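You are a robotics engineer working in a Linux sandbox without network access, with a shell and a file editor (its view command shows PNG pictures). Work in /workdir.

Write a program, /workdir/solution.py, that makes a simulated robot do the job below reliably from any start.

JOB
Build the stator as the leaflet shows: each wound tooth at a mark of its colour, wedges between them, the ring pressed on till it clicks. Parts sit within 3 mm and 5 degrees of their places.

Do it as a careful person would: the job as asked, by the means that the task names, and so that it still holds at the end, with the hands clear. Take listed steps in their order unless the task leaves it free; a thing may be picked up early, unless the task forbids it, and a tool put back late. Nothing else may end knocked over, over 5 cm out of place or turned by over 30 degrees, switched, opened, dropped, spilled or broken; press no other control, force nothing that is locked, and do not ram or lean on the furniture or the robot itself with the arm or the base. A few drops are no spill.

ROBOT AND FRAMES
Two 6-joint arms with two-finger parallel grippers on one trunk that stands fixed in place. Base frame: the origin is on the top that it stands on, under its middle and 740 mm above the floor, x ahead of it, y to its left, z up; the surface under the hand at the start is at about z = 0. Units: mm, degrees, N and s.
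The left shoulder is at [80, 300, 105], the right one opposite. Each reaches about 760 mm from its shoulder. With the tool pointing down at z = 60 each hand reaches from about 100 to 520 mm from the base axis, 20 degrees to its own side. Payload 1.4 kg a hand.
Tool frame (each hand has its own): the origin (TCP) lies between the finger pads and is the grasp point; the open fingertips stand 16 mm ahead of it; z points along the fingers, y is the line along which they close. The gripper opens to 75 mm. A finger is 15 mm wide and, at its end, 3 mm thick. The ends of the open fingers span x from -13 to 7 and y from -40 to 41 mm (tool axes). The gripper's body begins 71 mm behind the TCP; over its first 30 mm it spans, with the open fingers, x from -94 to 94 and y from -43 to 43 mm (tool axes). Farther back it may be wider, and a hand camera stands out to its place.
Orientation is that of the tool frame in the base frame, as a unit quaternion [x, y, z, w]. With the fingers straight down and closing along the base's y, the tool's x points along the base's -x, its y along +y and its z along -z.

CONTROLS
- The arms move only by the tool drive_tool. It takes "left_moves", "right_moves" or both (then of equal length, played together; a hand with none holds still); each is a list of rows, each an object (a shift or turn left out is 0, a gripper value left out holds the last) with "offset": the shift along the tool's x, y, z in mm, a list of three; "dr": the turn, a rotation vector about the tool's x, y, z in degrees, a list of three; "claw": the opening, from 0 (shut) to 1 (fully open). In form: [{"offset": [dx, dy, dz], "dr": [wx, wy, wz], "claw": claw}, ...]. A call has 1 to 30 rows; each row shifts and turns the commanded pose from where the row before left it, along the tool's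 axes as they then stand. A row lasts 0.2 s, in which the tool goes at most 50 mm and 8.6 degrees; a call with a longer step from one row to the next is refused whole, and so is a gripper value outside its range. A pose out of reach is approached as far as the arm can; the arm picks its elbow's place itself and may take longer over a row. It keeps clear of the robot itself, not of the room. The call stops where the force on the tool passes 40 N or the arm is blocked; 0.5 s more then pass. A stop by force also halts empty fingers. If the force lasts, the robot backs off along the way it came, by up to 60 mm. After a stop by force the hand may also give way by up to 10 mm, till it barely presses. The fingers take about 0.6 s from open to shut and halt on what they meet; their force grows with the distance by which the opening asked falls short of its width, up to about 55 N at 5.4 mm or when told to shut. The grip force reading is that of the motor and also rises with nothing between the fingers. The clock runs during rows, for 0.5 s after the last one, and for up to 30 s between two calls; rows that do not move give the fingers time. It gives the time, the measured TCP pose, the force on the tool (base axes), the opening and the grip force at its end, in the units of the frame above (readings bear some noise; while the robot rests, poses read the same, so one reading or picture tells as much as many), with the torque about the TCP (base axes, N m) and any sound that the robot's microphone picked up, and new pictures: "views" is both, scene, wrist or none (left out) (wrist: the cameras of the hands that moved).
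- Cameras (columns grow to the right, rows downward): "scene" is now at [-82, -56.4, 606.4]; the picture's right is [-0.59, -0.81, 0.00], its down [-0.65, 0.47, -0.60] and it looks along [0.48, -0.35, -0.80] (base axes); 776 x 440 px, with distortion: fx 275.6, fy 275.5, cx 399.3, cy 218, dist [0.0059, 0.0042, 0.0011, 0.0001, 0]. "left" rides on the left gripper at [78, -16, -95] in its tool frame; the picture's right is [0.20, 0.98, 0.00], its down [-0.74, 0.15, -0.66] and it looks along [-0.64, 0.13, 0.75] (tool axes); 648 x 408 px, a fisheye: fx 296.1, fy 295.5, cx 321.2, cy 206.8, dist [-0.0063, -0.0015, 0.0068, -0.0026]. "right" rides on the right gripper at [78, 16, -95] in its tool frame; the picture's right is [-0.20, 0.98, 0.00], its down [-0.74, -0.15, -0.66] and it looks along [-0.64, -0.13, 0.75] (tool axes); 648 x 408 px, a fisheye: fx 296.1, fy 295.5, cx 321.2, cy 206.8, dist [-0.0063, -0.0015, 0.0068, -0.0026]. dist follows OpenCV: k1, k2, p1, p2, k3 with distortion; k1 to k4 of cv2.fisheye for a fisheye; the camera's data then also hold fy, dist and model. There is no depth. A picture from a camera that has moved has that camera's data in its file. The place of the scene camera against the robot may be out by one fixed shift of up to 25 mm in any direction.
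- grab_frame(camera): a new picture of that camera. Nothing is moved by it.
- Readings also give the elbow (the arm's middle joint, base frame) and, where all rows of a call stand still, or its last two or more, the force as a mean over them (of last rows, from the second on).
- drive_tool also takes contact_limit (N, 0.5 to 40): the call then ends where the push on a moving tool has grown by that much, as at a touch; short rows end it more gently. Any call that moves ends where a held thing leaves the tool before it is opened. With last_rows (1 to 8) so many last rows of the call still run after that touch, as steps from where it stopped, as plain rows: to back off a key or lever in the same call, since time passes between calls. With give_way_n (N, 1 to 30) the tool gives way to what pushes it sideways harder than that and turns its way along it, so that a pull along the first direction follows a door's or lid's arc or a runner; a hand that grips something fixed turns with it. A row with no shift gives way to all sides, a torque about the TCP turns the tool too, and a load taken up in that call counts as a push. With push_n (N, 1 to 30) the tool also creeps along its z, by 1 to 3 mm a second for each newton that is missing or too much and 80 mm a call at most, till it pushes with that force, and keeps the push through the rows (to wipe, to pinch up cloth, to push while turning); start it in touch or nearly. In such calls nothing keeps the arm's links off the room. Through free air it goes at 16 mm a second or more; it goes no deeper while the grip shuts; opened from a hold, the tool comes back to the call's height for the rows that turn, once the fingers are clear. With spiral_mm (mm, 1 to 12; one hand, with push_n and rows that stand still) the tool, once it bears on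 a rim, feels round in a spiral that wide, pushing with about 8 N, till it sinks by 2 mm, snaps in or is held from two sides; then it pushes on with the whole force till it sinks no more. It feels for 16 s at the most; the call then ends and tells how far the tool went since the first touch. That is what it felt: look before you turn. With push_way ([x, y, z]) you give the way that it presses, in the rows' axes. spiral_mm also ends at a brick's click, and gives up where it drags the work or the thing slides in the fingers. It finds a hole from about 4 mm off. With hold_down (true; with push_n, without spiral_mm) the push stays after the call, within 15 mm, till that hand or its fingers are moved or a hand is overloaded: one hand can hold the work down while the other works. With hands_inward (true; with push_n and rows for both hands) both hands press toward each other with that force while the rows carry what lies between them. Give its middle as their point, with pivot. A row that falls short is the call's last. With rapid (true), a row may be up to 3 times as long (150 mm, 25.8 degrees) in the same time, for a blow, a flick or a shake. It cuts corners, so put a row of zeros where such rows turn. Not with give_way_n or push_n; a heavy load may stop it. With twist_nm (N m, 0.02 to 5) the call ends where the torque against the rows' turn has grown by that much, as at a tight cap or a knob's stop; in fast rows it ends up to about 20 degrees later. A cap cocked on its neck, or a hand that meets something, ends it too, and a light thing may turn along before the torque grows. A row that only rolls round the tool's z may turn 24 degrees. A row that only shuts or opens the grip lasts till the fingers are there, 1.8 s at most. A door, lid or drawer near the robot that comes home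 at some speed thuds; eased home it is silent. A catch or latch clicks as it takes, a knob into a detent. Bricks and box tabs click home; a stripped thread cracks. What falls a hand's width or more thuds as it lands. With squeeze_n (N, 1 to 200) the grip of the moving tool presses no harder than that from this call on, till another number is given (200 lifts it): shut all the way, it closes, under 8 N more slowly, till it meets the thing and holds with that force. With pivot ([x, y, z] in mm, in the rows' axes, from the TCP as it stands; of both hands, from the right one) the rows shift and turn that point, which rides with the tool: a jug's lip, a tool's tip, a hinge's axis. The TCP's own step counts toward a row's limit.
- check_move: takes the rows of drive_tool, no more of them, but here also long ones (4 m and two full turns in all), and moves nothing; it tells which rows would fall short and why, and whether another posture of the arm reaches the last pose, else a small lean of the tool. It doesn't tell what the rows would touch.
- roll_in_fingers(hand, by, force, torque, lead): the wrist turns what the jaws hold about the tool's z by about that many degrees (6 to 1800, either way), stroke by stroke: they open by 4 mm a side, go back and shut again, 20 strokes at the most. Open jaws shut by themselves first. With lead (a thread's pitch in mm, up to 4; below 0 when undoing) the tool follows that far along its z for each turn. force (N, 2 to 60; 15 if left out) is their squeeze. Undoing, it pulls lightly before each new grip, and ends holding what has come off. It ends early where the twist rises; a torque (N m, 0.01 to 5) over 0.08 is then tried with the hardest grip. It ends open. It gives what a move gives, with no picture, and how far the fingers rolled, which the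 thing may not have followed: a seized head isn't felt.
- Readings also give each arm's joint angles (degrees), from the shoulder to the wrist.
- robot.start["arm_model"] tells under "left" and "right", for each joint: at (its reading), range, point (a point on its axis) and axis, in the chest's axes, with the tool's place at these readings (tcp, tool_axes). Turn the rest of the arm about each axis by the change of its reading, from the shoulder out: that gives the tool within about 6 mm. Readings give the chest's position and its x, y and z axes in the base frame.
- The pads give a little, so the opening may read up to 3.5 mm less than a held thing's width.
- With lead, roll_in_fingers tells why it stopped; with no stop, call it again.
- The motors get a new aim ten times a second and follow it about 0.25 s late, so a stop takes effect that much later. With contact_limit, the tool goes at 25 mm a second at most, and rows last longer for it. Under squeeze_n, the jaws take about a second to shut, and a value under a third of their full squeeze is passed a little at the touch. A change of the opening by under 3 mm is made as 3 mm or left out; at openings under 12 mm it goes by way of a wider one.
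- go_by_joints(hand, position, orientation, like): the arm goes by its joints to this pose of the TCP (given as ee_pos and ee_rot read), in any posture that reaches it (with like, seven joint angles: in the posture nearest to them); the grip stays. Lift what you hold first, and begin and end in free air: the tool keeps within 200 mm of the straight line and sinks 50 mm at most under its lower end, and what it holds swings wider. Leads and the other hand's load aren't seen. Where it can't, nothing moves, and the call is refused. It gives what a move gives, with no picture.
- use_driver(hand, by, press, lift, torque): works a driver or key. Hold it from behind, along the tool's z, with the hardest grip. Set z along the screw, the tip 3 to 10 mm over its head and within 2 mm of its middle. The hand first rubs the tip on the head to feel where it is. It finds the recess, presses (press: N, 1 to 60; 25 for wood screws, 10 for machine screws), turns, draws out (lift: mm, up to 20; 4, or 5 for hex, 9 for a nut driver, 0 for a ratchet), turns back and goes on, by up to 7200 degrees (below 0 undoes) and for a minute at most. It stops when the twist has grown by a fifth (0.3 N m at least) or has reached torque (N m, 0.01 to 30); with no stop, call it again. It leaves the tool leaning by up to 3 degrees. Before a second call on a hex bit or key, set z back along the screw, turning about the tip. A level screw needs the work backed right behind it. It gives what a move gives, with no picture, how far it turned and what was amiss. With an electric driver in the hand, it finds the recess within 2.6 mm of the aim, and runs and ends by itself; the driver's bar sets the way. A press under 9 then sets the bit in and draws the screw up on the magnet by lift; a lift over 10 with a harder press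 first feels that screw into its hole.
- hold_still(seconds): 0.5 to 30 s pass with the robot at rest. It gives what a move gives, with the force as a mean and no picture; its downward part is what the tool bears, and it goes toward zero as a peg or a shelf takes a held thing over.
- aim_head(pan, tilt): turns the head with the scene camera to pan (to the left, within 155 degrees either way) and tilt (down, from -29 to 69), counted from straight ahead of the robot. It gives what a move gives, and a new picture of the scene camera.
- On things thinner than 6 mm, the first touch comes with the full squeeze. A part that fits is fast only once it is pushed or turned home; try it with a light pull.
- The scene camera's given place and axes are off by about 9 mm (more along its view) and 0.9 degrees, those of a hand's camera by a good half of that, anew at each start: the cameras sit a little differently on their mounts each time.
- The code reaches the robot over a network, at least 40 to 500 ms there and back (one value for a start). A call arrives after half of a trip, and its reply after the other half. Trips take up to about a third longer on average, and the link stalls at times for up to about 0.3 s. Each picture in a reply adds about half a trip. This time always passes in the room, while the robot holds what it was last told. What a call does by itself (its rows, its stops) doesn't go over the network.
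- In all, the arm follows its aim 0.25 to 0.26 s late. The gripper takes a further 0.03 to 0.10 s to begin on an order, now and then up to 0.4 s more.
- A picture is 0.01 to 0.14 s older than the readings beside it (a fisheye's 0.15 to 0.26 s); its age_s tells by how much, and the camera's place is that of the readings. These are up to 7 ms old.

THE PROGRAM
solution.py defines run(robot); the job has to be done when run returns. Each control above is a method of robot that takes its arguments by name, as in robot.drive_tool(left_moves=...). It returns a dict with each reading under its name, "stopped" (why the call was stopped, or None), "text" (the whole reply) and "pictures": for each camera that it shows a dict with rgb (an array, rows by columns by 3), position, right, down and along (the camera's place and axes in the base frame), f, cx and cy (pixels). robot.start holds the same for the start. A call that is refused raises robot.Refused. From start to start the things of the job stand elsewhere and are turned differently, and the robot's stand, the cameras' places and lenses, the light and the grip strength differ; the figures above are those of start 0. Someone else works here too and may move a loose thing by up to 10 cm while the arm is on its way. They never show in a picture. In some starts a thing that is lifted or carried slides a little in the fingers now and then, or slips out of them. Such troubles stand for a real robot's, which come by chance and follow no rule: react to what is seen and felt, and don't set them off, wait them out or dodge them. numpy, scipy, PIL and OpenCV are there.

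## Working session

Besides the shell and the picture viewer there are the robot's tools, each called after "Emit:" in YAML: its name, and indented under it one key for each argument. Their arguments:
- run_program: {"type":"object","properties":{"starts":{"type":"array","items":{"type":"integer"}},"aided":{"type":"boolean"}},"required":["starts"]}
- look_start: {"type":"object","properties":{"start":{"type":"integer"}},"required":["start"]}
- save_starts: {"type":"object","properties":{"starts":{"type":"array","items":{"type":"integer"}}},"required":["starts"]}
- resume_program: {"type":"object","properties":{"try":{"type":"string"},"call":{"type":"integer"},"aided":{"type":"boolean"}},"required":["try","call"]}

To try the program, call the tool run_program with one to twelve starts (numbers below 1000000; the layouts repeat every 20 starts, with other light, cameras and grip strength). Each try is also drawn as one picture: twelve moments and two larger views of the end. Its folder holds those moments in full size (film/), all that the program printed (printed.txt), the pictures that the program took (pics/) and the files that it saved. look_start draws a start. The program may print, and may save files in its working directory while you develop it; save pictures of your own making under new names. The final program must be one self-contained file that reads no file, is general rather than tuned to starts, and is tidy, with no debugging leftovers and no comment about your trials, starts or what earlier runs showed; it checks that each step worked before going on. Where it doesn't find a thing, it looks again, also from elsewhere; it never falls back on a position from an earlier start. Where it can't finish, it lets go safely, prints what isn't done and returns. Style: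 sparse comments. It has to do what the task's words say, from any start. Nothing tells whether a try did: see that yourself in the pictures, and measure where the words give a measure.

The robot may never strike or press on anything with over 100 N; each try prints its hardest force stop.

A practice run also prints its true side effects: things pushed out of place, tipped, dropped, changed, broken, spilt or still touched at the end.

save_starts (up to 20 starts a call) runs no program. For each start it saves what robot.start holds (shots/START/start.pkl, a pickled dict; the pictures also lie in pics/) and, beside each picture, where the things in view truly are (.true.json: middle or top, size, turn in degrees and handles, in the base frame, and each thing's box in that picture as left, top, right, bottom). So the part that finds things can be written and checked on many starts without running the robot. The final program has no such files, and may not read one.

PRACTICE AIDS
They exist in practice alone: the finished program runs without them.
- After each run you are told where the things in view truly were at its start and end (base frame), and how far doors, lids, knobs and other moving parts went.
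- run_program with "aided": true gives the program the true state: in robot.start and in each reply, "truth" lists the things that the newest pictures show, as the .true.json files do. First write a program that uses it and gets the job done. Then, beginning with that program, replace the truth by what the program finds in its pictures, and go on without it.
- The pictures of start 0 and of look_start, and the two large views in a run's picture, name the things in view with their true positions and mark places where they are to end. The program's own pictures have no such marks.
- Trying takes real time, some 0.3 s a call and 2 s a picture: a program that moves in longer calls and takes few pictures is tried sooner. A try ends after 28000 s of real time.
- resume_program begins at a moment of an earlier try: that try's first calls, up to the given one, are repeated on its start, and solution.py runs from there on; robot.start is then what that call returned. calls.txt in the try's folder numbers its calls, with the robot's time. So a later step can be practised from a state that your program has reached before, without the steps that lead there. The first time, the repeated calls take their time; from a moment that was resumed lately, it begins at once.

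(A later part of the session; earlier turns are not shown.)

```bash
cd /workdir; cat src/c_vision.py src/d_arm.py
```

```text
# ---------------------------------------------------------------- pictures

def camera_pose(picture):
    M = shift(*picture['position'])
    u, _, v = np.linalg.svd(np.array([picture[axis] for axis in ('right', 'down', 'along')]).T)
    M[:3, :3] = u @ v
    return M


def ramp(x, width):
    return np.float32(np.clip(0.5 + x / width, 0, 1))


def sample(image, uv):
    uv = np.float32(uv)
    return cv2.remap(image, uv[..., 0].copy(), uv[..., 1].copy(), cv2.INTER_LINEAR)


class View:
    """A picture, its camera's pose, and for each material a map of where it shows."""

    def __init__(self, picture, camera, blockers=()):
        self.lens, self.camera, self.blockers = picture, camera, list(blockers)
        self.rgb = np.float32(picture['rgb'])
        smooth = cv2.GaussianBlur(self.rgb, (0, 0), 0.7)
        log, value = np.log(smooth + 6), smooth.max(2)
        a, b = log[..., 0] - log[..., 1], log[..., 2] - log[..., 1]
        green = (a < -0.08) & (a > -0.45) & (b < -0.03) & (b > -0.45) & (value > 40)
        if green.sum() > 500:  # the mat tells the colour cast
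            a, b = a - np.median(a[green]) - 0.18, b - np.median(b[green]) - 0.16
        lit = ramp(value - 22, 14)
        self.maps = {
            RED: ramp(a - 0.45, 0.25) * ramp(b + 0.08 + 0.3 * a, 0.2) * lit,
            YELLOW: ramp(-b - 0.62, 0.3) * ramp(0.05 - a - 0.3 * b, 0.2) * lit,
            BLUE: ramp(b - a - 0.4, 0.3) * ramp(b - 0.12, 0.15) * lit,
            COPPER: ramp(a - 0.3, 0.2) * ramp(-b - 0.08 - 0.3 * a, 0.2) * ramp(a + 0.3 * b - 0.05, 0.2),
            CREAM: (ramp(-b - 0.15, 0.1) * ramp(b + 0.62, 0.2) * ramp(a + 0.07, 0.08) * ramp(0.18 - a, 0.1)
                    * ramp(value - 55, 30)),
            WOOD: ramp(a - 0.18, 0.1) * ramp(0.6 - a, 0.2) * ramp(-b - 0.2, 0.1),
            MAT: ramp(-a - 0.09, 0.1) * ramp(-b - 0.06, 0.1) * lit,
            STEEL: ramp(0.14 - np.hypot(a, b), 0.12)}
        self.maps[DARK] = self.maps[STEEL] * ramp(125 - value, 50)

    def project(self, points):
        """Pixels of points in the camera's frame."""
        k, (x, y, z) = self.lens['dist'], np.moveaxis(points, -1, 0)
        if self.lens['model'] == 'fisheye':
            r = np.hypot(x, y) + 1e-9
            t = np.arctan2(r, z)
            scale = t * np.polyval([*k[::-1], 1], t * t) / r
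            u, v = x * scale, y * scale
        else:
            x, y = x / np.maximum(z, 1e-6), y / np.maximum(z, 1e-6)
            r2 = x * x + y * y
            scale = np.polyval([k[4], k[1], k[0], 1], r2)
            u = x * scale + 2 * k[2] * x * y + k[3] * (r2 + 2 * x * x)
            v = y * scale + 2 * k[3] * x * y + k[2] * (r2 + 2 * y * y)
        return np.stack([self.lens['f'] * u + self.lens['cx'], self.lens['fy'] * v + self.lens['cy']], -1)

    def pixels(self, points):
        return self.project(apply(inv(self.camera), points))

    def inside(self, uv, margin=4):
        height, width = self.rgb.shape[:2]
        u, v = uv[..., 0], uv[..., 1]
        ok = (u > margin) & (u < width - 1 - margin) & (v > margin) & (v < height - 1 - margin)
        if self.lens['model'] == 'fisheye':
            ok &= np.hypot(u - self.lens['cx'], v - self.lens['cy']) < 315 - margin
        return ok

    def overhead(self, points, z, image):
        """An image as it looks from above, at the ground points, if all it shows lay at height z."""
        uv = self.pixels(np.dstack([points, np.full(points.shape[:2], z)]))
        return sample(image, np.where(self.inside(uv, 0)[..., None], uv, -9))

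    def bodies(self, others):
        return [(shape, inv(self.camera) @ M) for shape, M in others] + self.blockers

    def outline(self, shape, M, others):
        """The shape's visible edge points that border a key material, with the materials on both sides."""
        M = inv(self.camera) @ M
        points, bodies = apply(M, shape.points), [(shape, M)] + self.bodies(others)
        distance, rays = np.linalg.norm(points, axis=1), unit(points)
        across = np.cross(rays, shape.tangents @ M[:3, :3].T)
        i = np.flatnonzero(self.inside(self.project(points)) & (np.linalg.norm(across, axis=1) > 0.25))
        across = unit(across)

        def beside(px):
            pairs = np.vstack([rays[i] + across[i] * side * px / self.lens['f'] for side in (-1, 1)])
            return (x.reshape(2, -1) for x in cast(unit(pairs), bodies))

        depth, near = beside(0.15)
        key = np.isin(near, shape.keys) & (np.abs(depth - distance[i]) < 1)
        ok = (near[0] != near[1]) & key.any(0) & (depth.min(0) > distance[i] - 1) & (near != HAND).all(0)
        i, near, key = i[ok], near[:, ok], key[:, ok]
        _, far = beside(2)
        ok = ((far == near) | (~key & (far != near[::-1]) & (far != HAND))).all(0)
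        i, near, first = i[ok], near[:, ok], key[0, ok]
        outward = across[i] * np.where(first, 1, -1)[:, None] @ M[:3, :3]
        return i, outward, np.where(first, near[0], near[1]), np.where(first, near[1], near[0])

    def edges(self, shape, M, others, reach):
        """For each outline point: the edge found within reach pixels, its normal and a weight."""
        i, outward, inner, outer = self.outline(shape, M, others)
        if not len(i):
            return np.zeros((0, 3)), np.zeros((0, 2)), np.zeros((0, 2)), np.zeros(0)
        points = shape.points[i]
        uv = self.pixels(apply(M, points))
        along = unit(self.pixels(apply(M, points + 0.1 * shape.tangents[i])) - uv)
        normal = along[:, ::-1] * [1, -1]
        normal *= np.sign(((self.pixels(apply(M, points + 0.1 * outward)) - uv) * normal).sum(1))[:, None]
        steps = np.arange(-2 * reach - 7, 2 * reach + 8) / 2
        lines = uv[:, None] + steps[:, None] * normal[:, None]

        def profile(image, k):
            return sum(sample(image, lines[k] + side * along[k, None]) for side in (-1, 0, 1)) / 3

        def fall(materials):
            values = np.zeros(lines.shape[:2], np.float32)
            for material in set(materials) & set(self.maps):
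                values[materials == material] = profile(self.maps[material], materials == material)
            return cv2.filter2D(values, -1, np.float32([[1, 1, 1, 0.5, 0, -0.5, -1, -1, -1]]) / 3.5)

        step, rows = fall(inner), np.arange(len(i))
        merit = step * (1 - 0.5 * fall(np.where(outer == NONE, MAT, outer))) * np.exp(-0.35 * (steps / reach) ** 2)
        j = merit[:, 7:-7].argmax(1) + 7
        weight = np.clip(2.5 * step[rows, j] - 0.4, 0, 1) * self.inside(lines[rows, j], 2)
        colours = profile(self.rgb, rows)[rows[:, None], j[:, None] + np.arange(-6, 7)]
        level = (colours * (colours[:, 1:4].mean(1) - colours[:, -4:-1].mean(1))[:, None]).sum(2)
        slope = level[:, :-2] - level[:, 2:]
        k = slope[:, 1:-1].argmax(1) + 1
        a, b, c = slope[rows, k - 1], slope[rows, k], slope[rows, k + 1]
        found = steps[j] + (k - 5 + np.clip(0.5 * (a - c) / np.minimum(a - 2 * b + c, -1e-6), -0.5, 0.5)) / 2
        return points, uv + found[:, None] * normal, normal, weight


class Fit:
    """The pose that lays a shape's outline on the edges in one or more views.

    sights: pairs of view and shape; spread: how far the guess may be off, in the shape's axes.
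    """

    def __init__(self, sights, guess, spread, others=(), reaches=(8, 5, 3, 2)):
        prior = np.diag(1 / np.square(spread, dtype=float))
        self.pose, self.score, self.count, self.information = guess, 0, 0, prior
        for reach in reaches:
            found = [(view, *view.edges(shape, self.pose, others, reach)) for view, shape in sights]
            weight = np.concatenate([edge[-1] for edge in found])
            if len(weight) < 8:
                return
            points = np.vstack([edge[1] for edge in found])
            for k in range(1, 5):
                error = self.errors(found, self.pose)
                pull = np.stack([self.errors(found, self.pose @ shift(*d / 100)) - error for d in np.eye(3)], 1) * 100
                J, scale = np.c_[pull, np.radians(np.cross(points, pull))], max(0.5, 0.6 * reach / k)
                w = weight / (1 + (error / scale) ** 2) / max(1, scale) ** 2
                self.information = J.T @ (J * w[:, None]) + prior
                step = np.linalg.solve(self.information, J.T @ (w * error) + prior @ to_vector(inv(guess) @ self.pose))
                self.pose = self.pose @ from_vector(-step)
        self.count = (weight * (np.abs(self.errors(found, self.pose)) < 1)).sum()
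        self.score = self.count / len(weight)

    @staticmethod
    def errors(found, M):
        return np.concatenate([((view.pixels(apply(M, points)) - uv) * normal).sum(1)
                               for view, points, uv, normal, _ in found])


# ---------------------------------------------------------------- arms

PLAY = np.array([0.27, 0.68, 0.5, 0.42, 0.42, 0.38])  # how far friction makes each joint trail its command
STIFFNESS = np.array([80, 80, 80, 10, 10, 10.0])  # N m per radian
PARKED = np.array([0, -25, 60, 85, 0, 0.0])
LOOKOUT = np.array([-12, 80, 85, 0.0])
CLEAR = 97  # nothing on the table stands higher
TIP = np.array([-2.5, 0, 16])  # between the fingertips


def tool_pose(reply, hand):
    M = shift(*reply[hand + '_ee_pos'])
    M[:3, :3] = Rotation.from_quat(reply[hand + '_ee_rot']).as_matrix()
    return M


def allowed(q):
    return (LOWEST < q).all() and (q < HIGHEST).all()


def still(count):
    return [{'offset': [0, 0, 0]} for _ in range(count)]


def hand_points(opening):
    """Points on the fingers and the gripper's body, in the tool frame."""
    points = []
    for z in (16, 11, 5, -2, -11, -19, -27, -36, -45, -58):
        back, inner, outer = (np.interp(-z, (-16, 10.8, 45, 71), values)
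                              for values in ((-8.5, -31.8, -63.1, -87), (0, 0.7, 3.1, 5), (2.8, 7.7, 21.7, 24)))
        ys = [side * (opening / 2 + y) for side in (-1, 1) for y in (inner, outer)]
        points.append(box(np.linspace(back, 3.6, 5), ys, [z]))
    return np.vstack(points + [box(np.linspace(-94, 94, 11), np.linspace(-43, 43, 5), (-71, -101))])


class Arm:
    """Moves one hand in true coordinates: the joints' readings plus their estimated offsets."""

    def __init__(self, robot, hand):
        self.robot, self.hand, self.base = robot, hand, BASE[hand]
        self.offsets, self.lag = np.zeros(6), np.zeros(6)
        self.mount = inv(tool_pose(robot.start, hand)) @ camera_pose(robot.start['pictures'][hand])
        self.heard = ''
        self.read(robot.start)
        self.parked = self.aloft = False
        self.held = self.hold = None  # the part in the fingers, and its pose in the tool frame
        self.span = 0

    def read(self, reply):
        self.reply, self.q = reply, inverse(self.hand, tool_pose(reply, self.hand))
        self.width = reply[self.hand + '_width']
        self.heard += str(reply.get('heard') or '')

    @property
    def pose(self):
        return self.pose_at(self.q)

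    def pose_at(self, q):
        return forward(self.hand, q + self.offsets)

    def solve(self, M):
        """The joint readings that put the tool at M, or None."""
        q = inverse(self.hand, M) - self.offsets
        return q if allowed(q) else None

    def leaning(self, M, most=45, pivot=None):
        """M, leant outward about the pivot as little as brings it in reach, or None."""
        if self.solve(M) is not None:
            return M
        wrist = (M @ inv(WRIST_TO_TOOL))[:3, 3] - self.base
        frame = shift(*(M[:3, 3] if pivot is None else pivot)) @ turn('z', bearing(wrist))
        outward = np.clip((230 - np.hypot(*wrist[:2])) / 20, 0, 3)  # near the base, leaning alone gains no height

        def leant(angle):
            return frame @ shift(outward * angle) @ turn('y', -angle) @ inv(frame) @ M

        for angle in (*range(4, most, 4), most):
            if self.solve(leant(angle)) is not None:
                for step in (2, 1, 0.5, 0.25):
                    if angle > step and self.solve(leant(angle - step)) is not None:
                        angle -= step
                return leant(angle)
        return None

    def joints(self, M, pivot=None):
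        M = self.leaning(M, pivot=pivot)
        if M is None:
            raise Trouble('a pose is out of reach')
        return self.solve(M)

    def bend(self, q, force):
        """How far the commands must lead the soft joints for the fingertips to press straight down."""
        levers = [apply(self.pose_at(q + axis), TIP)[2] - apply(self.pose_at(q), TIP)[2] for axis in np.eye(6)]
        return -np.degrees(force * np.degrees(levers) / 1000 / STIFFNESS)

    def lowest(self, M, load=None):
        """The lowest point of the fingers and their load, with the tool at M."""
        if load is None:
            load = apply(self.hold, self.held.kind.shape.corners) if self.held else np.zeros((0, 3))
        points = apply(M, np.vstack([hand_points(self.width), load]))
        return points[points[:, 2].argmin()]

    def line(self, start, end, pivot=None):
        """Joint readings along a straight line; pivot is in the tool frame."""
        change = to_vector(inv(start) @ end)
        n = int(np.linalg.norm(change[:3]) / 20) + 1
        poses = [start @ from_vector(change * (k + 1) / n) for k in range(n)]
        return [self.joints(M, None if pivot is None else apply(M, pivot)) for M in poses]

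    def climb(self, M, load=None):
        """The way up from M to where the hand clears everything, and away from the arm's own base."""
        low = self.lowest(M, load)
        path = self.line(M, shift(z=CLEAR - low[2]) @ M, apply(inv(M), low)) if low[2] < CLEAR - 8 else []
        top = self.pose_at(path[-1]) if path else M
        out = (top[:3, 3] - self.base) * [1, 1, 0]
        if np.linalg.norm(out) < 190:
            path.append(self.joints(shift(*unit(out) * 210 - out) @ top))
        return path

    def route(self, M):
        """Up, across and down to M."""
        down = [*self.climb(M)[::-1], self.joints(M)]
        if self.aloft:
            return [np.r_[down[0][0], PARKED[1:5], (self.q[5] + down[0][5]) / 2], *down]
        up = [self.q, *self.climb(self.pose)]
        if abs(up[-1][0] - down[0][0]) > 30:  # an arc would swing wide
            middle = self.pose_at((up[-1] + down[0]) / 2)
            out = (self.pose_at(up[-1])[:2, 3] + self.pose_at(down[0])[:2, 3]) / 2 - self.base[:2]
            middle[:2, 3] = self.base[:2] + unit(out) * max(np.linalg.norm(out), 240)
            if self.leaning(middle) is not None:
                up.append(self.joints(middle))
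        return up[1:] + down

    def rows(self, path, speed=45, swing=8.3):
        """Rows along a path of joint readings, each led by the play of the joints that move."""
        rows, q, lag, way = [], self.q, self.lag, np.zeros(6)
        for goal in path:
            moving = np.abs(goal - q) > 0.03
            start, way = q + lag, np.where(moving, np.sign(goal - q), way)
            q, lag = goal, np.where(moving, PLAY * way, np.clip(lag, -PLAY, PLAY))
            for n in itertools.count(1):
                poses = [forward(self.hand, start + (q + lag - start) * k / n) for k in range(n + 1)]
                steps = np.array([to_vector(inv(A) @ B) for A, B in zip(poses, poses[1:])])
                if (np.linalg.norm(steps.reshape(n, 2, 3), axis=2) < [speed, swing]).all():
                    break
            rows += [{'offset': step[:3].tolist(), 'dr': step[3:].tolist()} for step in steps]
        return rows, q + lag, way

    def possible(self, path):
        """Whether the robot's own body leaves the path free."""
        reply = self.robot.check_move(**{self.hand + '_moves': self.rows(path, 250, 60)[0][:30]})
        note('check', reply['text'][:150])
        return 'fall short' not in reply['text']

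    def drive(self, rows, **options):
        self.read(self.robot.drive_tool(**{self.hand + '_moves': rows}, **options))
        if self.held and self.width < self.span - 6:
            name, self.held = self.held.kind.name, None
            raise Trouble(f'the {name} has slipped out')
        return not self.reply['stopped'] and 'out of reach' not in self.reply['text']

    def move(self, path, opening=None, speed=45, **options):
        rows, aim, way = self.rows(path, speed)
        if opening is not None:
            rows[0]['claw'] = opening / 75
        before = path[-2] if len(path) > 1 else self.q
        self.parked = self.aloft = False
        done = all(self.drive(rows[k:k + 30], **options) for k in range(0, len(rows), 30))
        followed = way * (self.q - before) > 0.05
        self.lag = np.where(followed, PLAY * way, np.clip(aim - self.q, -PLAY, PLAY)) * done
        return done

    def travel(self, M, opening=None):
        for _ in range(2):
            if self.move(self.route(M), opening):
                return
        raise Trouble('the way is blocked')

    def slide(self, M, speed=25, pivot=None, **options):
        return self.move(self.line(self.pose, M, pivot), speed=speed, **options)

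    def settle(self, M, point=(0, 0, 0), within=1.0, height=3.0):
        """Works against the joints' friction until a point of the tool is where it would be at M.

        Returns whether the tool hangs free."""
        for _ in range(6):
            miss = apply(M, point) - apply(self.pose, point)
            if self.bears():
                break
            if np.hypot(*miss[:2]) > 3 or abs(miss[2]) > height or twist(self.pose, M) > 1.2:
                q = self.joints(M, apply(M, point))
                done = self.move([np.where(np.abs(q - self.q) > 0.15, q, self.q)])
            elif np.hypot(*miss[:2]) > within:  # yaw and elbow stick least
                axes = np.eye(6)[[0, 2]]
                J = np.array([apply(self.pose_at(self.q + axis), point) - apply(self.pose, point) for axis in axes])
                done = self.move([self.q + 0.8 * np.linalg.solve(J[:, :2].T, miss[:2]) @ axes])
            else:
                break
            if not done:
                break
        note('settled', _, apply(self.pose, point) - apply(M, point), self.reply[self.hand + '_ft_force'])
        return not self.bears()

    def bears(self):
        """Whether the tool presses down by more than the joints' friction accounts for."""
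        return self.reply[self.hand + '_ft_force'][2] > 6 + 1000 / np.linalg.norm(self.pose[:2, 3] - self.base[:2])

    def rise(self):
        for _ in range(3):
            path = self.climb(self.pose)
            if path:
                self.move(path)

    def withdraw(self, q):
        """Goes to a high posture, drawing back before it turns."""
        if not self.aloft:
            self.rise()
        self.move([q] if self.aloft else [np.r_[self.q[0], PARKED[1:5], self.q[5] / 2], q])
        self.aloft = True

    def park(self):
        if not self.parked:
            self.withdraw(PARKED)
            self.parked = True

    def grip(self, opening, **options):
        self.drive([{'offset': [0, 0, 0], 'claw': min(1.0, opening / 75)}], **options)

    def look(self):
        picture = self.robot.grab_frame(camera=self.hand)['pictures'][self.hand]
        return View(picture, self.pose @ self.mount, [(fingers_shape(self.width), inv(self.mount))])

    def learn_mount(self):
        """Finds the fingers in the hand's own pictures."""
        sights = []
        for opening in (15, 41, 75):
            self.grip(opening)
            picture = self.robot.grab_frame(camera=self.hand)['pictures'][self.hand]
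            sights.append((View(picture, np.eye(4)), fingers_shape(self.width, DARK)))
        fit = Fit(sights, inv(self.mount), (5, 5, 5, 0.4, 0.4, 0.4), reaches=(16, 12, 8, 5, 3, 2))
        if fit.score > 0.3:
            self.mount = inv(fit.pose)
        return fit.score > 0.3


def press(arms, postures, force):
    """Presses down with the fingertips, which bear on the work in these postures."""
    plans = [arm.rows([q + arm.bend(q, force)], 6, 2) for arm, q in zip(arms, postures)]
    count = max(len(plan[0]) for plan in plans) + 2
    reply = arms[0].robot.drive_tool(**{arm.hand + '_moves': (plan[0] + still(count))[:count] for arm, plan in zip(arms, plans)})
    for arm, plan in zip(arms, plans):
        arm.read(reply)
        arm.lag = np.zeros(6) if reply['stopped'] else plan[1] - arm.q
    return reply


class Frame:
    """A running estimate of both arms' joint offsets and of the housing's place."""

    def __init__(self, arms, housing):
        self.arms = arms
        self.state = np.r_[np.zeros(12), housing[:2, 3], bearing(housing[:, 0])]
        self.covariance = np.diag(np.square([1.5] * 12 + [15, 15, 1.5]))

    def housing(self, state=None):
        x, y, yaw = (self.state if state is None else state)[12:]
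        return shift(x, y) @ turn('z', yaw)

    def learn(self, arm, view, fit):
        seen, first = arm.mount @ inv(view.camera) @ fit.pose, 6 * self.arms.index(arm)

        def error(state):
            return to_vector(inv(self.housing(state)) @ forward(arm.hand, arm.q + state[first:first + 6]) @ seen)

        miss = error(self.state)
        J = np.stack([error(self.state + d / 100) - miss for d in np.eye(15)], 1) * 100
        noise = 9 * np.linalg.inv(fit.information) + np.diag(np.square([1.5] * 3 + [0.3] * 3))
        gain = self.covariance @ J.T @ np.linalg.inv(J @ self.covariance @ J.T + noise)
        self.state = self.state - gain @ miss
        self.covariance = self.covariance - gain @ J @ self.covariance
        for k, each in enumerate(self.arms):
            each.offsets = self.state[6 * k:6 * k + 6]
```

```bash
cd /workdir; cat src/e_find.py src/f_plan.py
```

```text
# ---------------------------------------------------------------- finding things

CELL = 3.0
GROUND = np.dstack(np.meshgrid(np.arange(-150, 850, CELL), np.arange(-850, 850, CELL), indexing='ij'))


def match(view, shape, guesses, radius, others=()):
    """Slides each guess over the table to where the shape explains the picture best. Best first."""
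    to_camera = inv(view.camera)
    centre = apply(to_camera @ guesses[0], shape.middle)
    distance, right = np.linalg.norm(centre), unit(np.cross([0, 1, 0], centre))
    step = max(shape.radius / 26, 0.7 * distance / view.lens['f'])
    n, slack = int(1.1 * shape.radius / step) + 2, int(radius / step)
    grid = np.arange(-n - slack, n + slack + 1)[:, None] * step
    rays = unit(centre + (grid * right)[None] + (grid * np.cross(unit(centre), right))[:, None])
    uv = view.project(rays)
    seen = view.inside(uv, 0) & (cast(rays.reshape(-1, 3), view.bodies(others))[0] > distance).reshape(uv.shape[:2])
    maps = {material: sample(image, uv) for material, image in view.maps.items()}
    maps[STEEL] = 0.4 - sum(maps[material] for material in (*COLOURS, COPPER))
    evidence = {m: np.float32(seen * (maps[m] - 0.6 * maps[MAT] - 0.2)) for m in set(shape.materials)}
    window = rays[slack:slack + 2 * n + 1, slack:slack + 2 * n + 1].reshape(-1, 3)
    results = []
    for guess in guesses:
        labels = cast(window, [(shape, to_camera @ guess)])[1].reshape(2 * n + 1, -1)
        score = sum(cv2.matchTemplate(evidence[m], np.float32(labels == m), cv2.TM_CCORR) for m in evidence)
        i, j = np.unravel_index(score.argmax(), score.shape)
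        ray, middle = view.camera[:3, :3] @ rays[i + n, j + n], apply(guess, shape.middle)
        spot = view.camera[:3, 3] + ray * (middle[2] - view.camera[2, 3]) / ray[2]
        results.append((score[i, j], score[i, j] / (labels != NONE).sum(), shift(*spot - middle) @ guess))
    return [result[1:] for result in sorted(results, key=lambda result: -result[0])]


def turned(spot, rest, step, span):
    return [shift(*spot[:2]) @ turn('z', yaw) @ rest for yaw in range(0, span, step)]


def peaks(image, least, gap):
    image = image.copy()
    while image.max() > least:
        spot = GROUND[np.unravel_index(image.argmax(), image.shape)]
        yield spot
        image[disc(spot, gap)] = 0


def disc(spot, radius):
    return np.linalg.norm(GROUND - spot[:2], axis=2) < radius


def blur(image, size):
    return cv2.GaussianBlur(image, (0, 0), size / CELL)


def find_housing(view, others=()):
    """By the pattern of its coloured marks."""
    layers = []
    for radius, z in ((82, RIM), (94, 8.8)):
        maps = [cv2.dilate(view.overhead(GROUND, z, view.maps[colour]), np.ones((3, 3))) for colour in COLOURS]
        layers.append((radius, [np.pad(2 * blur(m, 3) - blur(m, 14) * 2, 40) for m in maps]))
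    best = -np.inf, None
    for yaw in range(0, 120, 3):
        score = np.zeros(GROUND.shape[:2], np.float32)
        for (radius, maps), k in itertools.product(layers, range(9)):
            i, j = np.round(40 + arc(radius / CELL, [yaw + 40 * k], [0])[0, :2]).astype(int)
            score += maps[k % 3][i:i + score.shape[0], j:j + score.shape[1]]
        if score.max() > best[0]:
            best = score.max(), shift(*GROUND[np.unravel_index(score.argmax(), score.shape)]) @ turn('z', yaw)
    return Fit([(view, HOUSING)], best[1], (20, 20, 20, 3, 3, 5), others, (10, 6, 4, 3, 2))


def find_mat(view):
    """The part of the ground that the mat covers, as a mask."""
    seen = cv2.morphologyEx(np.uint8(view.overhead(GROUND, 0, view.maps[MAT]) > 0.5), cv2.MORPH_OPEN, np.ones((7, 7)))
    _, labels, sizes, _ = cv2.connectedComponentsWithStats(seen)
    largest = np.uint8(labels == 1 + sizes[1:, cv2.CC_STAT_AREA].argmax())
    return cv2.fillConvexPoly(np.zeros(seen.shape, np.uint8), cv2.convexHull(cv2.findNonZero(largest)), 1) > 0


def locate(view, kind, spot, radius, others, rests=None):
    """The likeliest pose of a loose part near a spot, and how well it explains the picture."""
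    sharp = view.lens['model'] == 'fisheye'
    best = -1, None
    for rest in kind.rests if rests is None else rests:
        guesses = match(view, kind.shape, turned(spot, rest, 15, kind.span), radius, others)
        if guesses[0][0] < best[0] - 0.1 or guesses[0][0] < 0.08:
            continue
        opposite = [g for g in guesses if g[1][:3, 0] @ guesses[0][1][:3, 0] < 0]
        for _, guess in guesses[:1] + opposite[:1]:
            level = np.abs(guess[2, :3])
            spread = np.r_[np.where(level > 0.8, 4, 10), np.where(level > 0.8, 12, 2)]
            fit = Fit([(view, kind.shape)], guess, spread * (1 if sharp else 0.5), others, (8, 5, 3, 2) if sharp else (3, 2))
            worth = match(view, kind.shape, [fit.pose], 0, others)[0][0] * (0.6 + 0.5 * fit.score)
            if worth > best[0]:
                best = worth, fit.pose
        if best[0] > 0.33:
            break
    return best


def likely_spots(view, kind, region):
    if kind is not RINGS:
        return peaks(blur(view.overhead(GROUND, kind.sight, view.maps[kind.shape.keys[0]]), 10) * region, 0.08, 45)
    distance = np.hypot(*np.meshgrid(*[np.arange(-36, 37) * CELL] * 2))

    def share(material, inner, outer):
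        kernel = np.float32((distance > inner) & (distance < outer))
        return cv2.filter2D(view.overhead(GROUND, 10, view.maps[material]), -1, kernel / kernel.sum())

    return peaks(share(DARK, 75, 88) * share(MAT, 40, 66) * region, 0.15, 100)


def find_loose(view, kinds, region, others):
    """The loose parts in a region of the ground."""
    found = [(*locate(view, kind, spot, 30, others), kind)
             for kind in kinds for spot in itertools.islice(likely_spots(view, kind, region), 6)]
    parts = []
    for worth, M, kind in sorted(found, key=lambda each: -each[0]):
        if worth > (0.28 if view.lens['model'] == 'fisheye' or kind is RINGS else 0.16):
            part = Part(kind, M)
            if not any(part.overlaps(other) for other in parts):
                parts.append(part)
    return parts


def rack_shape(pockets):
    return Shape([(RACK.corners, WOOD)] + [(apply(pocket, WEDGE.corners), CREAM) for pocket in pockets], (WOOD, CREAM))


def find_rack(view, pockets, region, others):
    kind = Kind('rack', rack_shape(pockets), [], [np.eye(4)])
    wood = blur(view.overhead(GROUND, 25, view.maps[WOOD]) * region, 30) * (blur(np.float32(region), 40) > 0.7)
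    spots = itertools.islice(peaks(wood, 0.15, 120), 3)
    worth, M = max([locate(view, kind, spot, 40, others) for spot in spots] + [(0, None)], key=lambda each: each[0])
    return M if worth > 0.2 else None


# ---------------------------------------------------------------- planning

PAD = shift(3, 0, -10)  # from the middle of the pads to the TCP
POLE = np.array([-10.0, 0])
RELAY = 16  # the cost of putting a part down on the way


class Seat:
    """A place in the housing's frame."""

    def __init__(self, kind, pose):
        self.kind, self.pose, self.filled = kind, pose, False


class Pick:
    """One way to take a part; hold is the part's pose in the tool frame once the fingers have squared it."""

    def __init__(self, cost, arm, tool, hold, opening, width, final):
        self.cost, self.arm, self.tool, self.hold = cost, arm, tool, hold
        self.opening, self.width, self.final = opening, width, final

    def like(self, other):
        return other is not None and self.arm is other.arm and twist(self.tool, other.tool) < 12


def room(points, obstacles):
    return min([15] + [shape.distance(apply(inv(M), points)) for shape, M in obstacles])


def crowding(arm, M):
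    """How far the gripper reaches into the space round the arm's base or the camera's pole."""
    points = apply(M, hand_points(50))[:, :2]
    return max(0, 62 - np.linalg.norm(points - arm.base[:2], axis=1).min(), 25 - np.linalg.norm(points - POLE, axis=1).min())


def strain(q):
    return max(0, abs(q[5]) - 104) / 2 + max(0, 50 - q[2]) / 5


def picks(arms, part, obstacles, plain=False):
    """Ways to take a part, cheapest first."""
    upright = abs(part.pose[2, 2]) > 0.9
    swings = (0,) if plain else (0, 10, -10, 20, -20, 30, -30, 42, -42) if upright else (50, -50, 56, -56, 62, -62, 90, -90)
    skews = (0, 5, -5) if plain else (0, 5, -5, 10, -10, 15, -15)
    near = [(shape, M) for shape, M in obstacles if apart(M, part.pose) < shape.radius + part.kind.shape.radius + 170]
    found = []
    grips = [grip for grip in part.kind.grips if grip[-1] or not plain]
    for twin, (frame, width, cost, final), flip, swing in itertools.product(part.kind.twins, grips, (0, 180), swings):
        pads = part.pose @ twin @ frame @ turn('z', flip) @ turn('y', swing) @ DOWN
        if pads[2, 2] > -0.7:
            continue
        points = hand_points(width + 15)
        pads = shift(z=max(0, 1.5 - apply(pads @ PAD, points[:40])[:, 2].min())) @ pads
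        for arm in arms:
            for skew in skews:
                tool = pads @ turn('x', skew) @ PAD
                q = arm.solve(tool)
                if q is None or crowding(arm, tool) > 30 or apply(tool, points[-110:])[:, 2].min() < 8:
                    continue
                gap = min(room(apply(tool @ shift(z=-back), points), near) for back in (0, 20, 40))
                if gap > -5:
                    total = (cost + (abs(swing) / 5 if upright else 0) + abs(skew) / 3 + skew ** 2 / 25 + strain(q)
                             + max(0, 5 - gap) ** 2 / 3 + crowding(arm, tool))
                    found.append(Pick(total, arm, tool, inv(pads @ PAD) @ part.pose, width + 15 + abs(skew) / 3, width, final))
                    if gap > 5 and np.linalg.norm(tool[:2, 3] - arm.base[:2]) > 160 and not crowding(arm, tool @ shift(z=-30)):
                        break
    return sorted(found, key=lambda pick: pick.cost)


def placing(arm, kind, hold, place):
    """The cheapest way to bring a held part into a place in the housing: its cost and the hold to go by."""
    best = np.inf, None
    for twin in kind.twins:
        goal = shift(z=kind.mouth - apply(place, kind.nose)[2]) @ place
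        tool = goal @ inv(hold @ twin)
        leant = arm.leaning(tool, 14, apply(goal, kind.nose)) if tool[2, 2] < -0.5 else None
        if leant is not None:
            lean = tilt(leant @ inv(tool))
            cost = lean / 2 + max(0, lean - 4) ** 2 / 1.5 + strain(arm.solve(leant)) + crowding(arm, leant)
            if cost < best[0]:
                best = cost, hold @ twin
    return best


def fingering(arm, frames):
    """Ways to press the shut fingertips on the origin of one of the frames, as cost and pose, cheapest first."""
    found = []
    for frame in frames:
        M = arm.leaning(shift(z=20) @ frame @ DOWN @ shift(*-TIP), 40, frame[:3, 3] + (0, 0, 20))
        q = None if M is None else arm.solve(shift(z=-20) @ M)
        if q is not None and allowed(q + arm.bend(q, 20)):
            found.append((tilt(M @ DOWN) ** 2 / 80 + strain(q) + np.abs(arm.bend(q, 5)[3:]).sum(), arm.pose_at(q)))
    return sorted(found, key=lambda each: each[0])


def stances(arms, ring):
    """Ways for both hands to press on opposite points of the ring with the arms well apart, best first."""
    found = []
    for angle in range(30, 151, 15):
        ways = []
        for arm, side in zip(arms, (angle, angle + 180)):
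            frames = [shift(*ring[:3, 3]) @ turn('z', side) @ shift(81.5, 0, 15) @ turn('y', lean) @ turn('z', yaw)
                      for lean in (0, 10, 20) for yaw in (60, 90, 120, -60, -90, -120)]
            ways.append([(cost, M, bulk(arm.hand, arm.solve(M))) for cost, M in fingering(arm, frames)])
        pairs = [(a[0] + b[0] + max(0, 160 - distance_matrix(a[2], b[2]).min()) ** 2 / 60, a[1], b[1])
                 for a, b in itertools.product(*ways)]
        found += sorted(pairs, key=lambda each: each[0])[:1]
    return [poses for _, *poses in sorted(found, key=lambda each: each[0])]
```

```bash
cd /workdir; sed -n 1,300p src/g_job.py
```

```text
# ---------------------------------------------------------------- the job

class Job:
    def __init__(self, robot):
        self.robot, self.arms = robot, [Arm(robot, 'left'), Arm(robot, 'right')]
        self.frame, self.known = None, []
        self.mat = self.free = self.lost = None
        self.rack = self.heading = None
        self.loose, self.pockets = [], list(POCKETS)
        self.steps = [[Seat(kind, turn('z', 40 * k) @ shift(58.2, 0, 8)) for k in range(first, 9, 3)]
                      for first, kind in enumerate(TEETH)]
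        self.steps.append([Seat(WEDGES, turn('z', 20 + 40 * k) @ shift(57.4, 0, 8)) for k in range(9)])
        self.steps.append([Seat(RINGS, shift(z=55.5))])

    # ------------------------------------------------------------ what is where

    @property
    def housing(self):
        return self.frame.housing()

    @property
    def clicked(self):
        return self.steps[-1][0].filled and any('snap' in arm.heard for arm in self.arms)

    def stator(self, housing=None, skip=None):
        housing = self.housing if housing is None else housing
        return [(seat.kind.shape, housing @ seat.pose) for step in self.steps for seat in step
                if seat.filled and seat is not skip]

    def fixed(self):
        return [(HOUSING, self.housing)] + self.stator()

    def bodies(self, skip=None):
        rack = [] if self.rack is None else [(RACK, self.rack)]
        return self.fixed() + rack + [(part.kind.shape, part.pose) for part in self.loose if part is not skip]

    def place_rack(self, M):
        if M is not None:
            self.loose += [Part(WEDGES, None, pocket) for pocket in self.pockets]
            self.move_rack(M if self.heading is None or M[:3, 0] @ self.heading > 0 else M @ turn('z', 180))

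    def move_rack(self, M):
        self.rack, self.heading = M, M[:3, 0]
        for part in self.loose:
            if part.pocket is not None:
                part.pose = M @ part.pocket

    def scene(self):
        picture = self.robot.grab_frame(camera='scene')['pictures']['scene']
        return View(picture, camera_pose(picture))

    def prepare(self):
        for arm in self.arms:
            arm.learn_mount()
            arm.park()
        fit = find_housing(self.scene())
        if fit.score < 0.3:
            raise Trouble('the housing is not in sight')
        self.frame = Frame(self.arms, fit.pose)
        self.acquaint(min(self.arms, key=lambda arm: np.linalg.norm(arm.base - fit.pose[:3, 3])))

    def viewpoint(self, arm, point, roll=0, distance=130):
        """A pose from which the hand's camera sees a point."""
        point = np.array(point, float)
        for back in range(distance, 500, 30):
            M = shift(*point) @ turn('z', bearing(point - arm.base) + roll) @ DOWN @ shift(z=-back)
            M = arm.leaning(M, 60, point)
            if M is not None and M[2, 3] > CLEAR + 35 and not crowding(arm, M):
                return M
        raise Trouble('a place is out of sight')

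    def acquaint(self, arm):
        """Learns an arm's joint offsets from how it sees the housing."""
        self.known.append(arm)
        self.use(arm)
        for roll in (-70, 0, 70):
            arm.travel(self.viewpoint(arm, apply(self.housing, (0, 0, 40)), roll, 150), 75)
            view = arm.look()
            fit = find_housing(view, self.stator())
            if fit.score > 0.4:
                self.frame.learn(arm, view, fit)

    def use(self, arm):
        for other in self.arms:
            if other is not arm:
                other.park()
        if arm not in self.known:
            self.acquaint(arm)
        return arm

    def missing(self):
        """The kinds of which fewer parts are known than are needed."""
        return [step[0].kind for step in self.steps
                if sum(not seat.filled for seat in step) > sum(part.kind is step[0].kind for part in self.loose)]

    def notice(self, view, kinds, region):
        """Takes over the loose parts that a picture shows in a region of the ground."""
        region, others = region & self.mat & ~disc(self.housing[:2, 3], 95), self.fixed()
        if WEDGES in kinds and self.rack is None and self.pockets:
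            self.place_rack(find_rack(view, self.pockets, region, others))
        racked = [part for part in self.loose if part.pocket is not None]
        if self.rack is not None:
            others += [(RACK, self.rack)] + [(WEDGE, part.pose) for part in racked]
        for part in find_loose(view, [kind for kind in kinds if kind is not WEDGES or WEDGES in self.missing()], region, others):
            self.loose = [other for other in self.loose if other in racked or not part.overlaps(other)] + [part]

    def survey(self):
        for arm in self.arms:
            arm.park()
        view = self.scene()
        fit = find_housing(view, self.stator())
        if fit.score > 0.25:
            view.camera = shift(*self.housing[:3, 3] - fit.pose[:3, 3]) @ view.camera
        self.mat, self.free = find_mat(view), view.overhead(GROUND, 0, view.maps[MAT]) > 0.3
        self.loose, self.rack = [], None
        self.notice(view, self.missing(), self.mat)
        note('survey', self, view)
        self.search()

    def search(self):
        """Looks over the mat with the hands' cameras until nothing is missing."""
        teeth = [part.middle for part in self.loose if part.kind in TEETH]
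        hint = self.lost if self.lost is not None else np.mean(teeth + [self.housing[:3, 3]], 0)
        lookouts = [(arm.base + apply(turn('z', yaw + roll / 4.5), (300, 0, 0)), arm, np.r_[yaw, LOOKOUT, roll])
                    for arm in self.arms for yaw in (-55, -18, 18, 55) for roll in (-90, 90)]
        for spot, arm, q in sorted(lookouts, key=lambda each: np.linalg.norm(each[0] - hint)):
            if self.missing() and self.mat[disc(spot, 120)].any():
                self.use(arm).withdraw(q)
                view = arm.look()
                self.notice(view, self.missing(), disc(view.camera[:2, 3], 450))
                note('search', self, view)

    def inspect(self, arm, part):
        """Brings the poses of a part and of its neighbours up to date from the hand's camera."""
        view, spot = arm.look(), part.middle
        if part.pocket is not None:
            return self.inspect_rack(view, part)
        worth, M = locate(view, part.kind, spot, 35, self.bodies(part))
        note('inspect', view, part, worth, M)
        self.loose.remove(part)
        self.notice(view, {part.kind, *[other.kind for other in self.loose if other.kind in TEETH]}, disc(spot, 140))
        if worth < 0.25:
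            found = [other for other in self.loose if other.kind is part.kind and other.pocket is None
                     and np.linalg.norm(other.middle - spot) < 140]
            if not found:
                raise Trouble(f'the {part.kind.name} is not where it was')
            M = min(found, key=lambda other: np.linalg.norm(other.middle - spot)).pose
        part.pose = M
        self.loose = [other for other in self.loose if other.pocket is not None or not part.overlaps(other)] + [part]

    def inspect_rack(self, view, part):
        shape, others = rack_shape(self.pockets), self.fixed()
        guess = match(view, shape, [self.rack @ turn('z', yaw) for yaw in (0, -6, 6)], 40, others)[0][1]
        fit = Fit([(view, shape)], guess, (10, 10, 4, 1, 1, 5), others)
        if fit.score < 0.35:
            raise Trouble('the rack is not where it was')
        self.move_rack(fit.pose)
        fits = [Fit([(view, WEDGE)], part.pose @ turn('z', yaw), (2, 2, 1, 1, 1, 3), self.bodies(part), (5, 3, 2))
                for yaw in (0, 180)]
        note('rack', view, part, fit, fits, shape)
        if fits[1].count > fits[0].count:
            part.pocket = part.pocket @ turn('z', 180)
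        part.pose = max(fits, key=lambda each: each.count).pose

    # ------------------------------------------------------------ choosing

    def direct(self, part, seats):
        """For each seat, the cost of bringing the part there with one plain pick."""
        costs = np.full(len(seats), 40.0)
        for pick, (k, seat) in itertools.product(picks(self.arms, part, self.bodies(part), True), enumerate(seats)):
            if pick.cost < costs[k]:
                cost = pick.cost + pick.arm.parked + placing(pick.arm, part.kind, pick.hold, self.housing @ seat.pose)[0]
                costs[k] = min(costs[k], cost)
        return costs

    def choose(self, seats):
        """The next part and its seat, such that the other parts find seats too."""
        parts = [part for part in self.loose if part.kind is seats[0].kind]
        if not parts:
            raise Trouble(f'no {seats[0].kind.name} in sight')
        costs = np.array([self.direct(part, seats) for part in parts])
        i, j = min(zip(*linear_sum_assignment(costs)), key=lambda pair: costs[pair])
        return parts[i], seats[j]

    def spots(self, part):
        """Free places on the mat to put a part down, those between the arms first."""
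        gap = cv2.distanceTransform(np.uint8(cv2.medianBlur(np.uint8(self.free), 5)), cv2.DIST_L2, 5) * CELL
        for shape, M in self.bodies(part):
            distance = np.linalg.norm(GROUND - apply(M, shape.middle)[:2], axis=2)
            gap = np.minimum(gap, distance - 0.8 * shape.radius)
        reach = np.array([np.linalg.norm(GROUND - arm.base[:2], axis=2) for arm in self.arms])
        merit = np.minimum(gap, 75) - np.maximum(reach.max(0) - 420, 0) / 12 + 100
        merit *= (gap > 0.8 * part.kind.shape.radius + 10) & (reach.min(0) > 190) & (reach.min(0) < 430)
        return list(itertools.islice(peaks(merit * (GROUND[..., 0] > 100) * ~disc(POLE, 190), 1, 60), 12))

    def stands(self, part, arm, hold):
        """Poses on the mat in which the arm can leave a part, each with its cost."""
        obstacles = self.bodies(part)
        for spot, yaw, twin in itertools.product(self.spots(part), range(0, 360, 30), part.kind.twins[:2]):
            there = shift(*spot) @ turn('z', yaw)
            tool = there @ inv(hold @ twin)
            q = arm.solve(tool) if tool[2, 2] < -0.4 else None
            if q is not None and not crowding(arm, tool):
                points = apply(tool, hand_points(55))
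                if points[:, 2].min() > 3 and room(points, obstacles) > 8:
                    yield strain(q), there

    def stopover(self, part, pick, seats):
        """Where to put the part down so that it can be taken anew for a seat, and the cost of that."""
        best = np.inf, None
        for cost, there in self.stands(part, pick.arm, pick.hold):
            best = min(best, (cost + self.direct(Part(part.kind, there), seats).min(), there), key=lambda each: each[0])
            if best[0] < 5:
                break
        return best

    def plan(self, part, seat, seats, last=None):
        """A pick, like the last one if that will do, and where it leads: a seat, or a pose on the table."""
        queue = [(pick.cost + (pick.arm.parked if last is None else 15 * (not pick.like(last)) + 10 * (pick.arm is not last.arm)),
                  k, pick, None, None) for k, pick in enumerate(picks(self.arms, part, self.bodies(part)))]
        heapq.heapify(queue)
        while queue:
            total, k, pick, cost, goal = heapq.heappop(queue)
            if cost is None:
                costs = [placing(pick.arm, part.kind, pick.hold, self.housing @ each.pose)[0] + 8 * (each is not seat)
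                         if pick.final else np.inf for each in seats]
                heapq.heappush(queue, (total + min(*costs, RELAY), k, pick, min(costs), seats[np.argmin(costs)]))
            elif (cost < np.inf or part.kind is not WEDGES) and self.feasible(part, pick, 4 if pick.like(last) else 14):
                if cost > RELAY and part.kind is not WEDGES:
                    then, there = self.stopover(part, pick, seats)
                    if then + RELAY < cost:
                        return pick, there
                if cost < np.inf:
                    return pick, goal
        raise Trouble(f'no way to bring a {part.kind.name} to its place')

    def feasible(self, part, pick, margin):
        """Whether the arm reaches all the way and keeps a margin from the robot's own body."""
        arm, load = pick.arm, apply(pick.hold, part.kind.shape.corners)
        toward = min((spot[:2] - pick.tool[:2, 3] for spot in (POLE, *BASE.values())), key=np.linalg.norm)
        try:
            ready = self.ready(pick)
            path = arm.line(ready, pick.tool) + arm.climb(pick.tool, load)
            arm.route(ready)
        except Trouble:
            return False
        if np.linalg.norm(toward) > 230:
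            return True
        self.use(arm)
        true = [inverse(arm.hand, shift(*unit(toward) * margin) @ arm.pose_at(q)) for q in path]
        return arm.possible(arm.route(ready) + path + true)

    # ------------------------------------------------------------ handling

    @staticmethod
    def ready(pick):
        back = (CLEAR - 5 - apply(pick.tool, (0, 0, 16))[2]) / -pick.tool[2, 2]
        return pick.arm.pose_at(pick.arm.joints(pick.tool @ shift(z=-back), apply(pick.tool, (0, 0, 16 - back))))

    def take(self, part, seat, seats):
        pick = None
        for looks in range(6):
            pick, goal = self.plan(part, seat, seats, pick)
            arm, ready = pick.arm, self.ready(pick)
            note('plan', part, pick, goal, self)
            if looks and np.linalg.norm(arm.pose[:3, 3] - ready[:3, 3]) < 8 + 4 * looks and twist(arm.pose, ready) < 12:
                break
            self.use(arm).travel(ready, pick.opening)
            self.inspect(arm, part)
        else:
            raise Trouble(f'the {part.kind.name} cannot be made out')
        over = pick.tool @ shift(z=-(part.kind.shape.corners @ part.pose[2, :3]).max() - part.pose[2, 3] + pick.tool[2, 3] - 24)
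        over = arm.pose_at(arm.joints(over, apply(over, (0, 0, 16))))
        arm.slide(over, opening=pick.opening)
        arm.settle(over, (0, 0, 16), 2.0, 5)
        arm.slide(pick.tool, 15)
        arm.settle(pick.tool, (0, 0, 10), 2.0, 2.5)
        arm.grip(0)
        note('grip', arm, pick)
        if abs(arm.width - pick.width) > 5:
            arm.grip(pick.opening)
            raise Trouble(f'the {part.kind.name} was not gripped')
        self.loose.remove(part)
        self.pockets = [each.pocket for each in self.loose if each.pocket is not None] if part.pocket is not None else self.pockets
        arm.held, arm.hold, arm.span = part, pick.hold, arm.width
        arm.rise()
        return arm, goal

    def measure(self, arm, view):
        """Finds out how the part lies in the fingers."""
        sights, others = [(view, arm.held.kind.shape)], self.fixed()
        fit = Fit(sights, arm.pose @ arm.hold, (3, 3, 4, 3, 3, 3), others)
        if fit.score < (0.4 if arm.held.kind is RINGS else 0.55):
            slides = [shift(x, 0, z + 10) @ turn('y', angle) @ shift(z=-10)
                      for x, z, angle in itertools.product((0, -6, 6), (0, 6, 12), (0, -12, 12))]
            fit = max([fit] + [Fit(sights, arm.pose @ slide @ arm.hold, (3, 3, 4, 6, 6, 6), others, (6, 3, 2))
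                               for slide in slides], key=lambda each: each.count)
        note('held', view, arm, fit, self)
```

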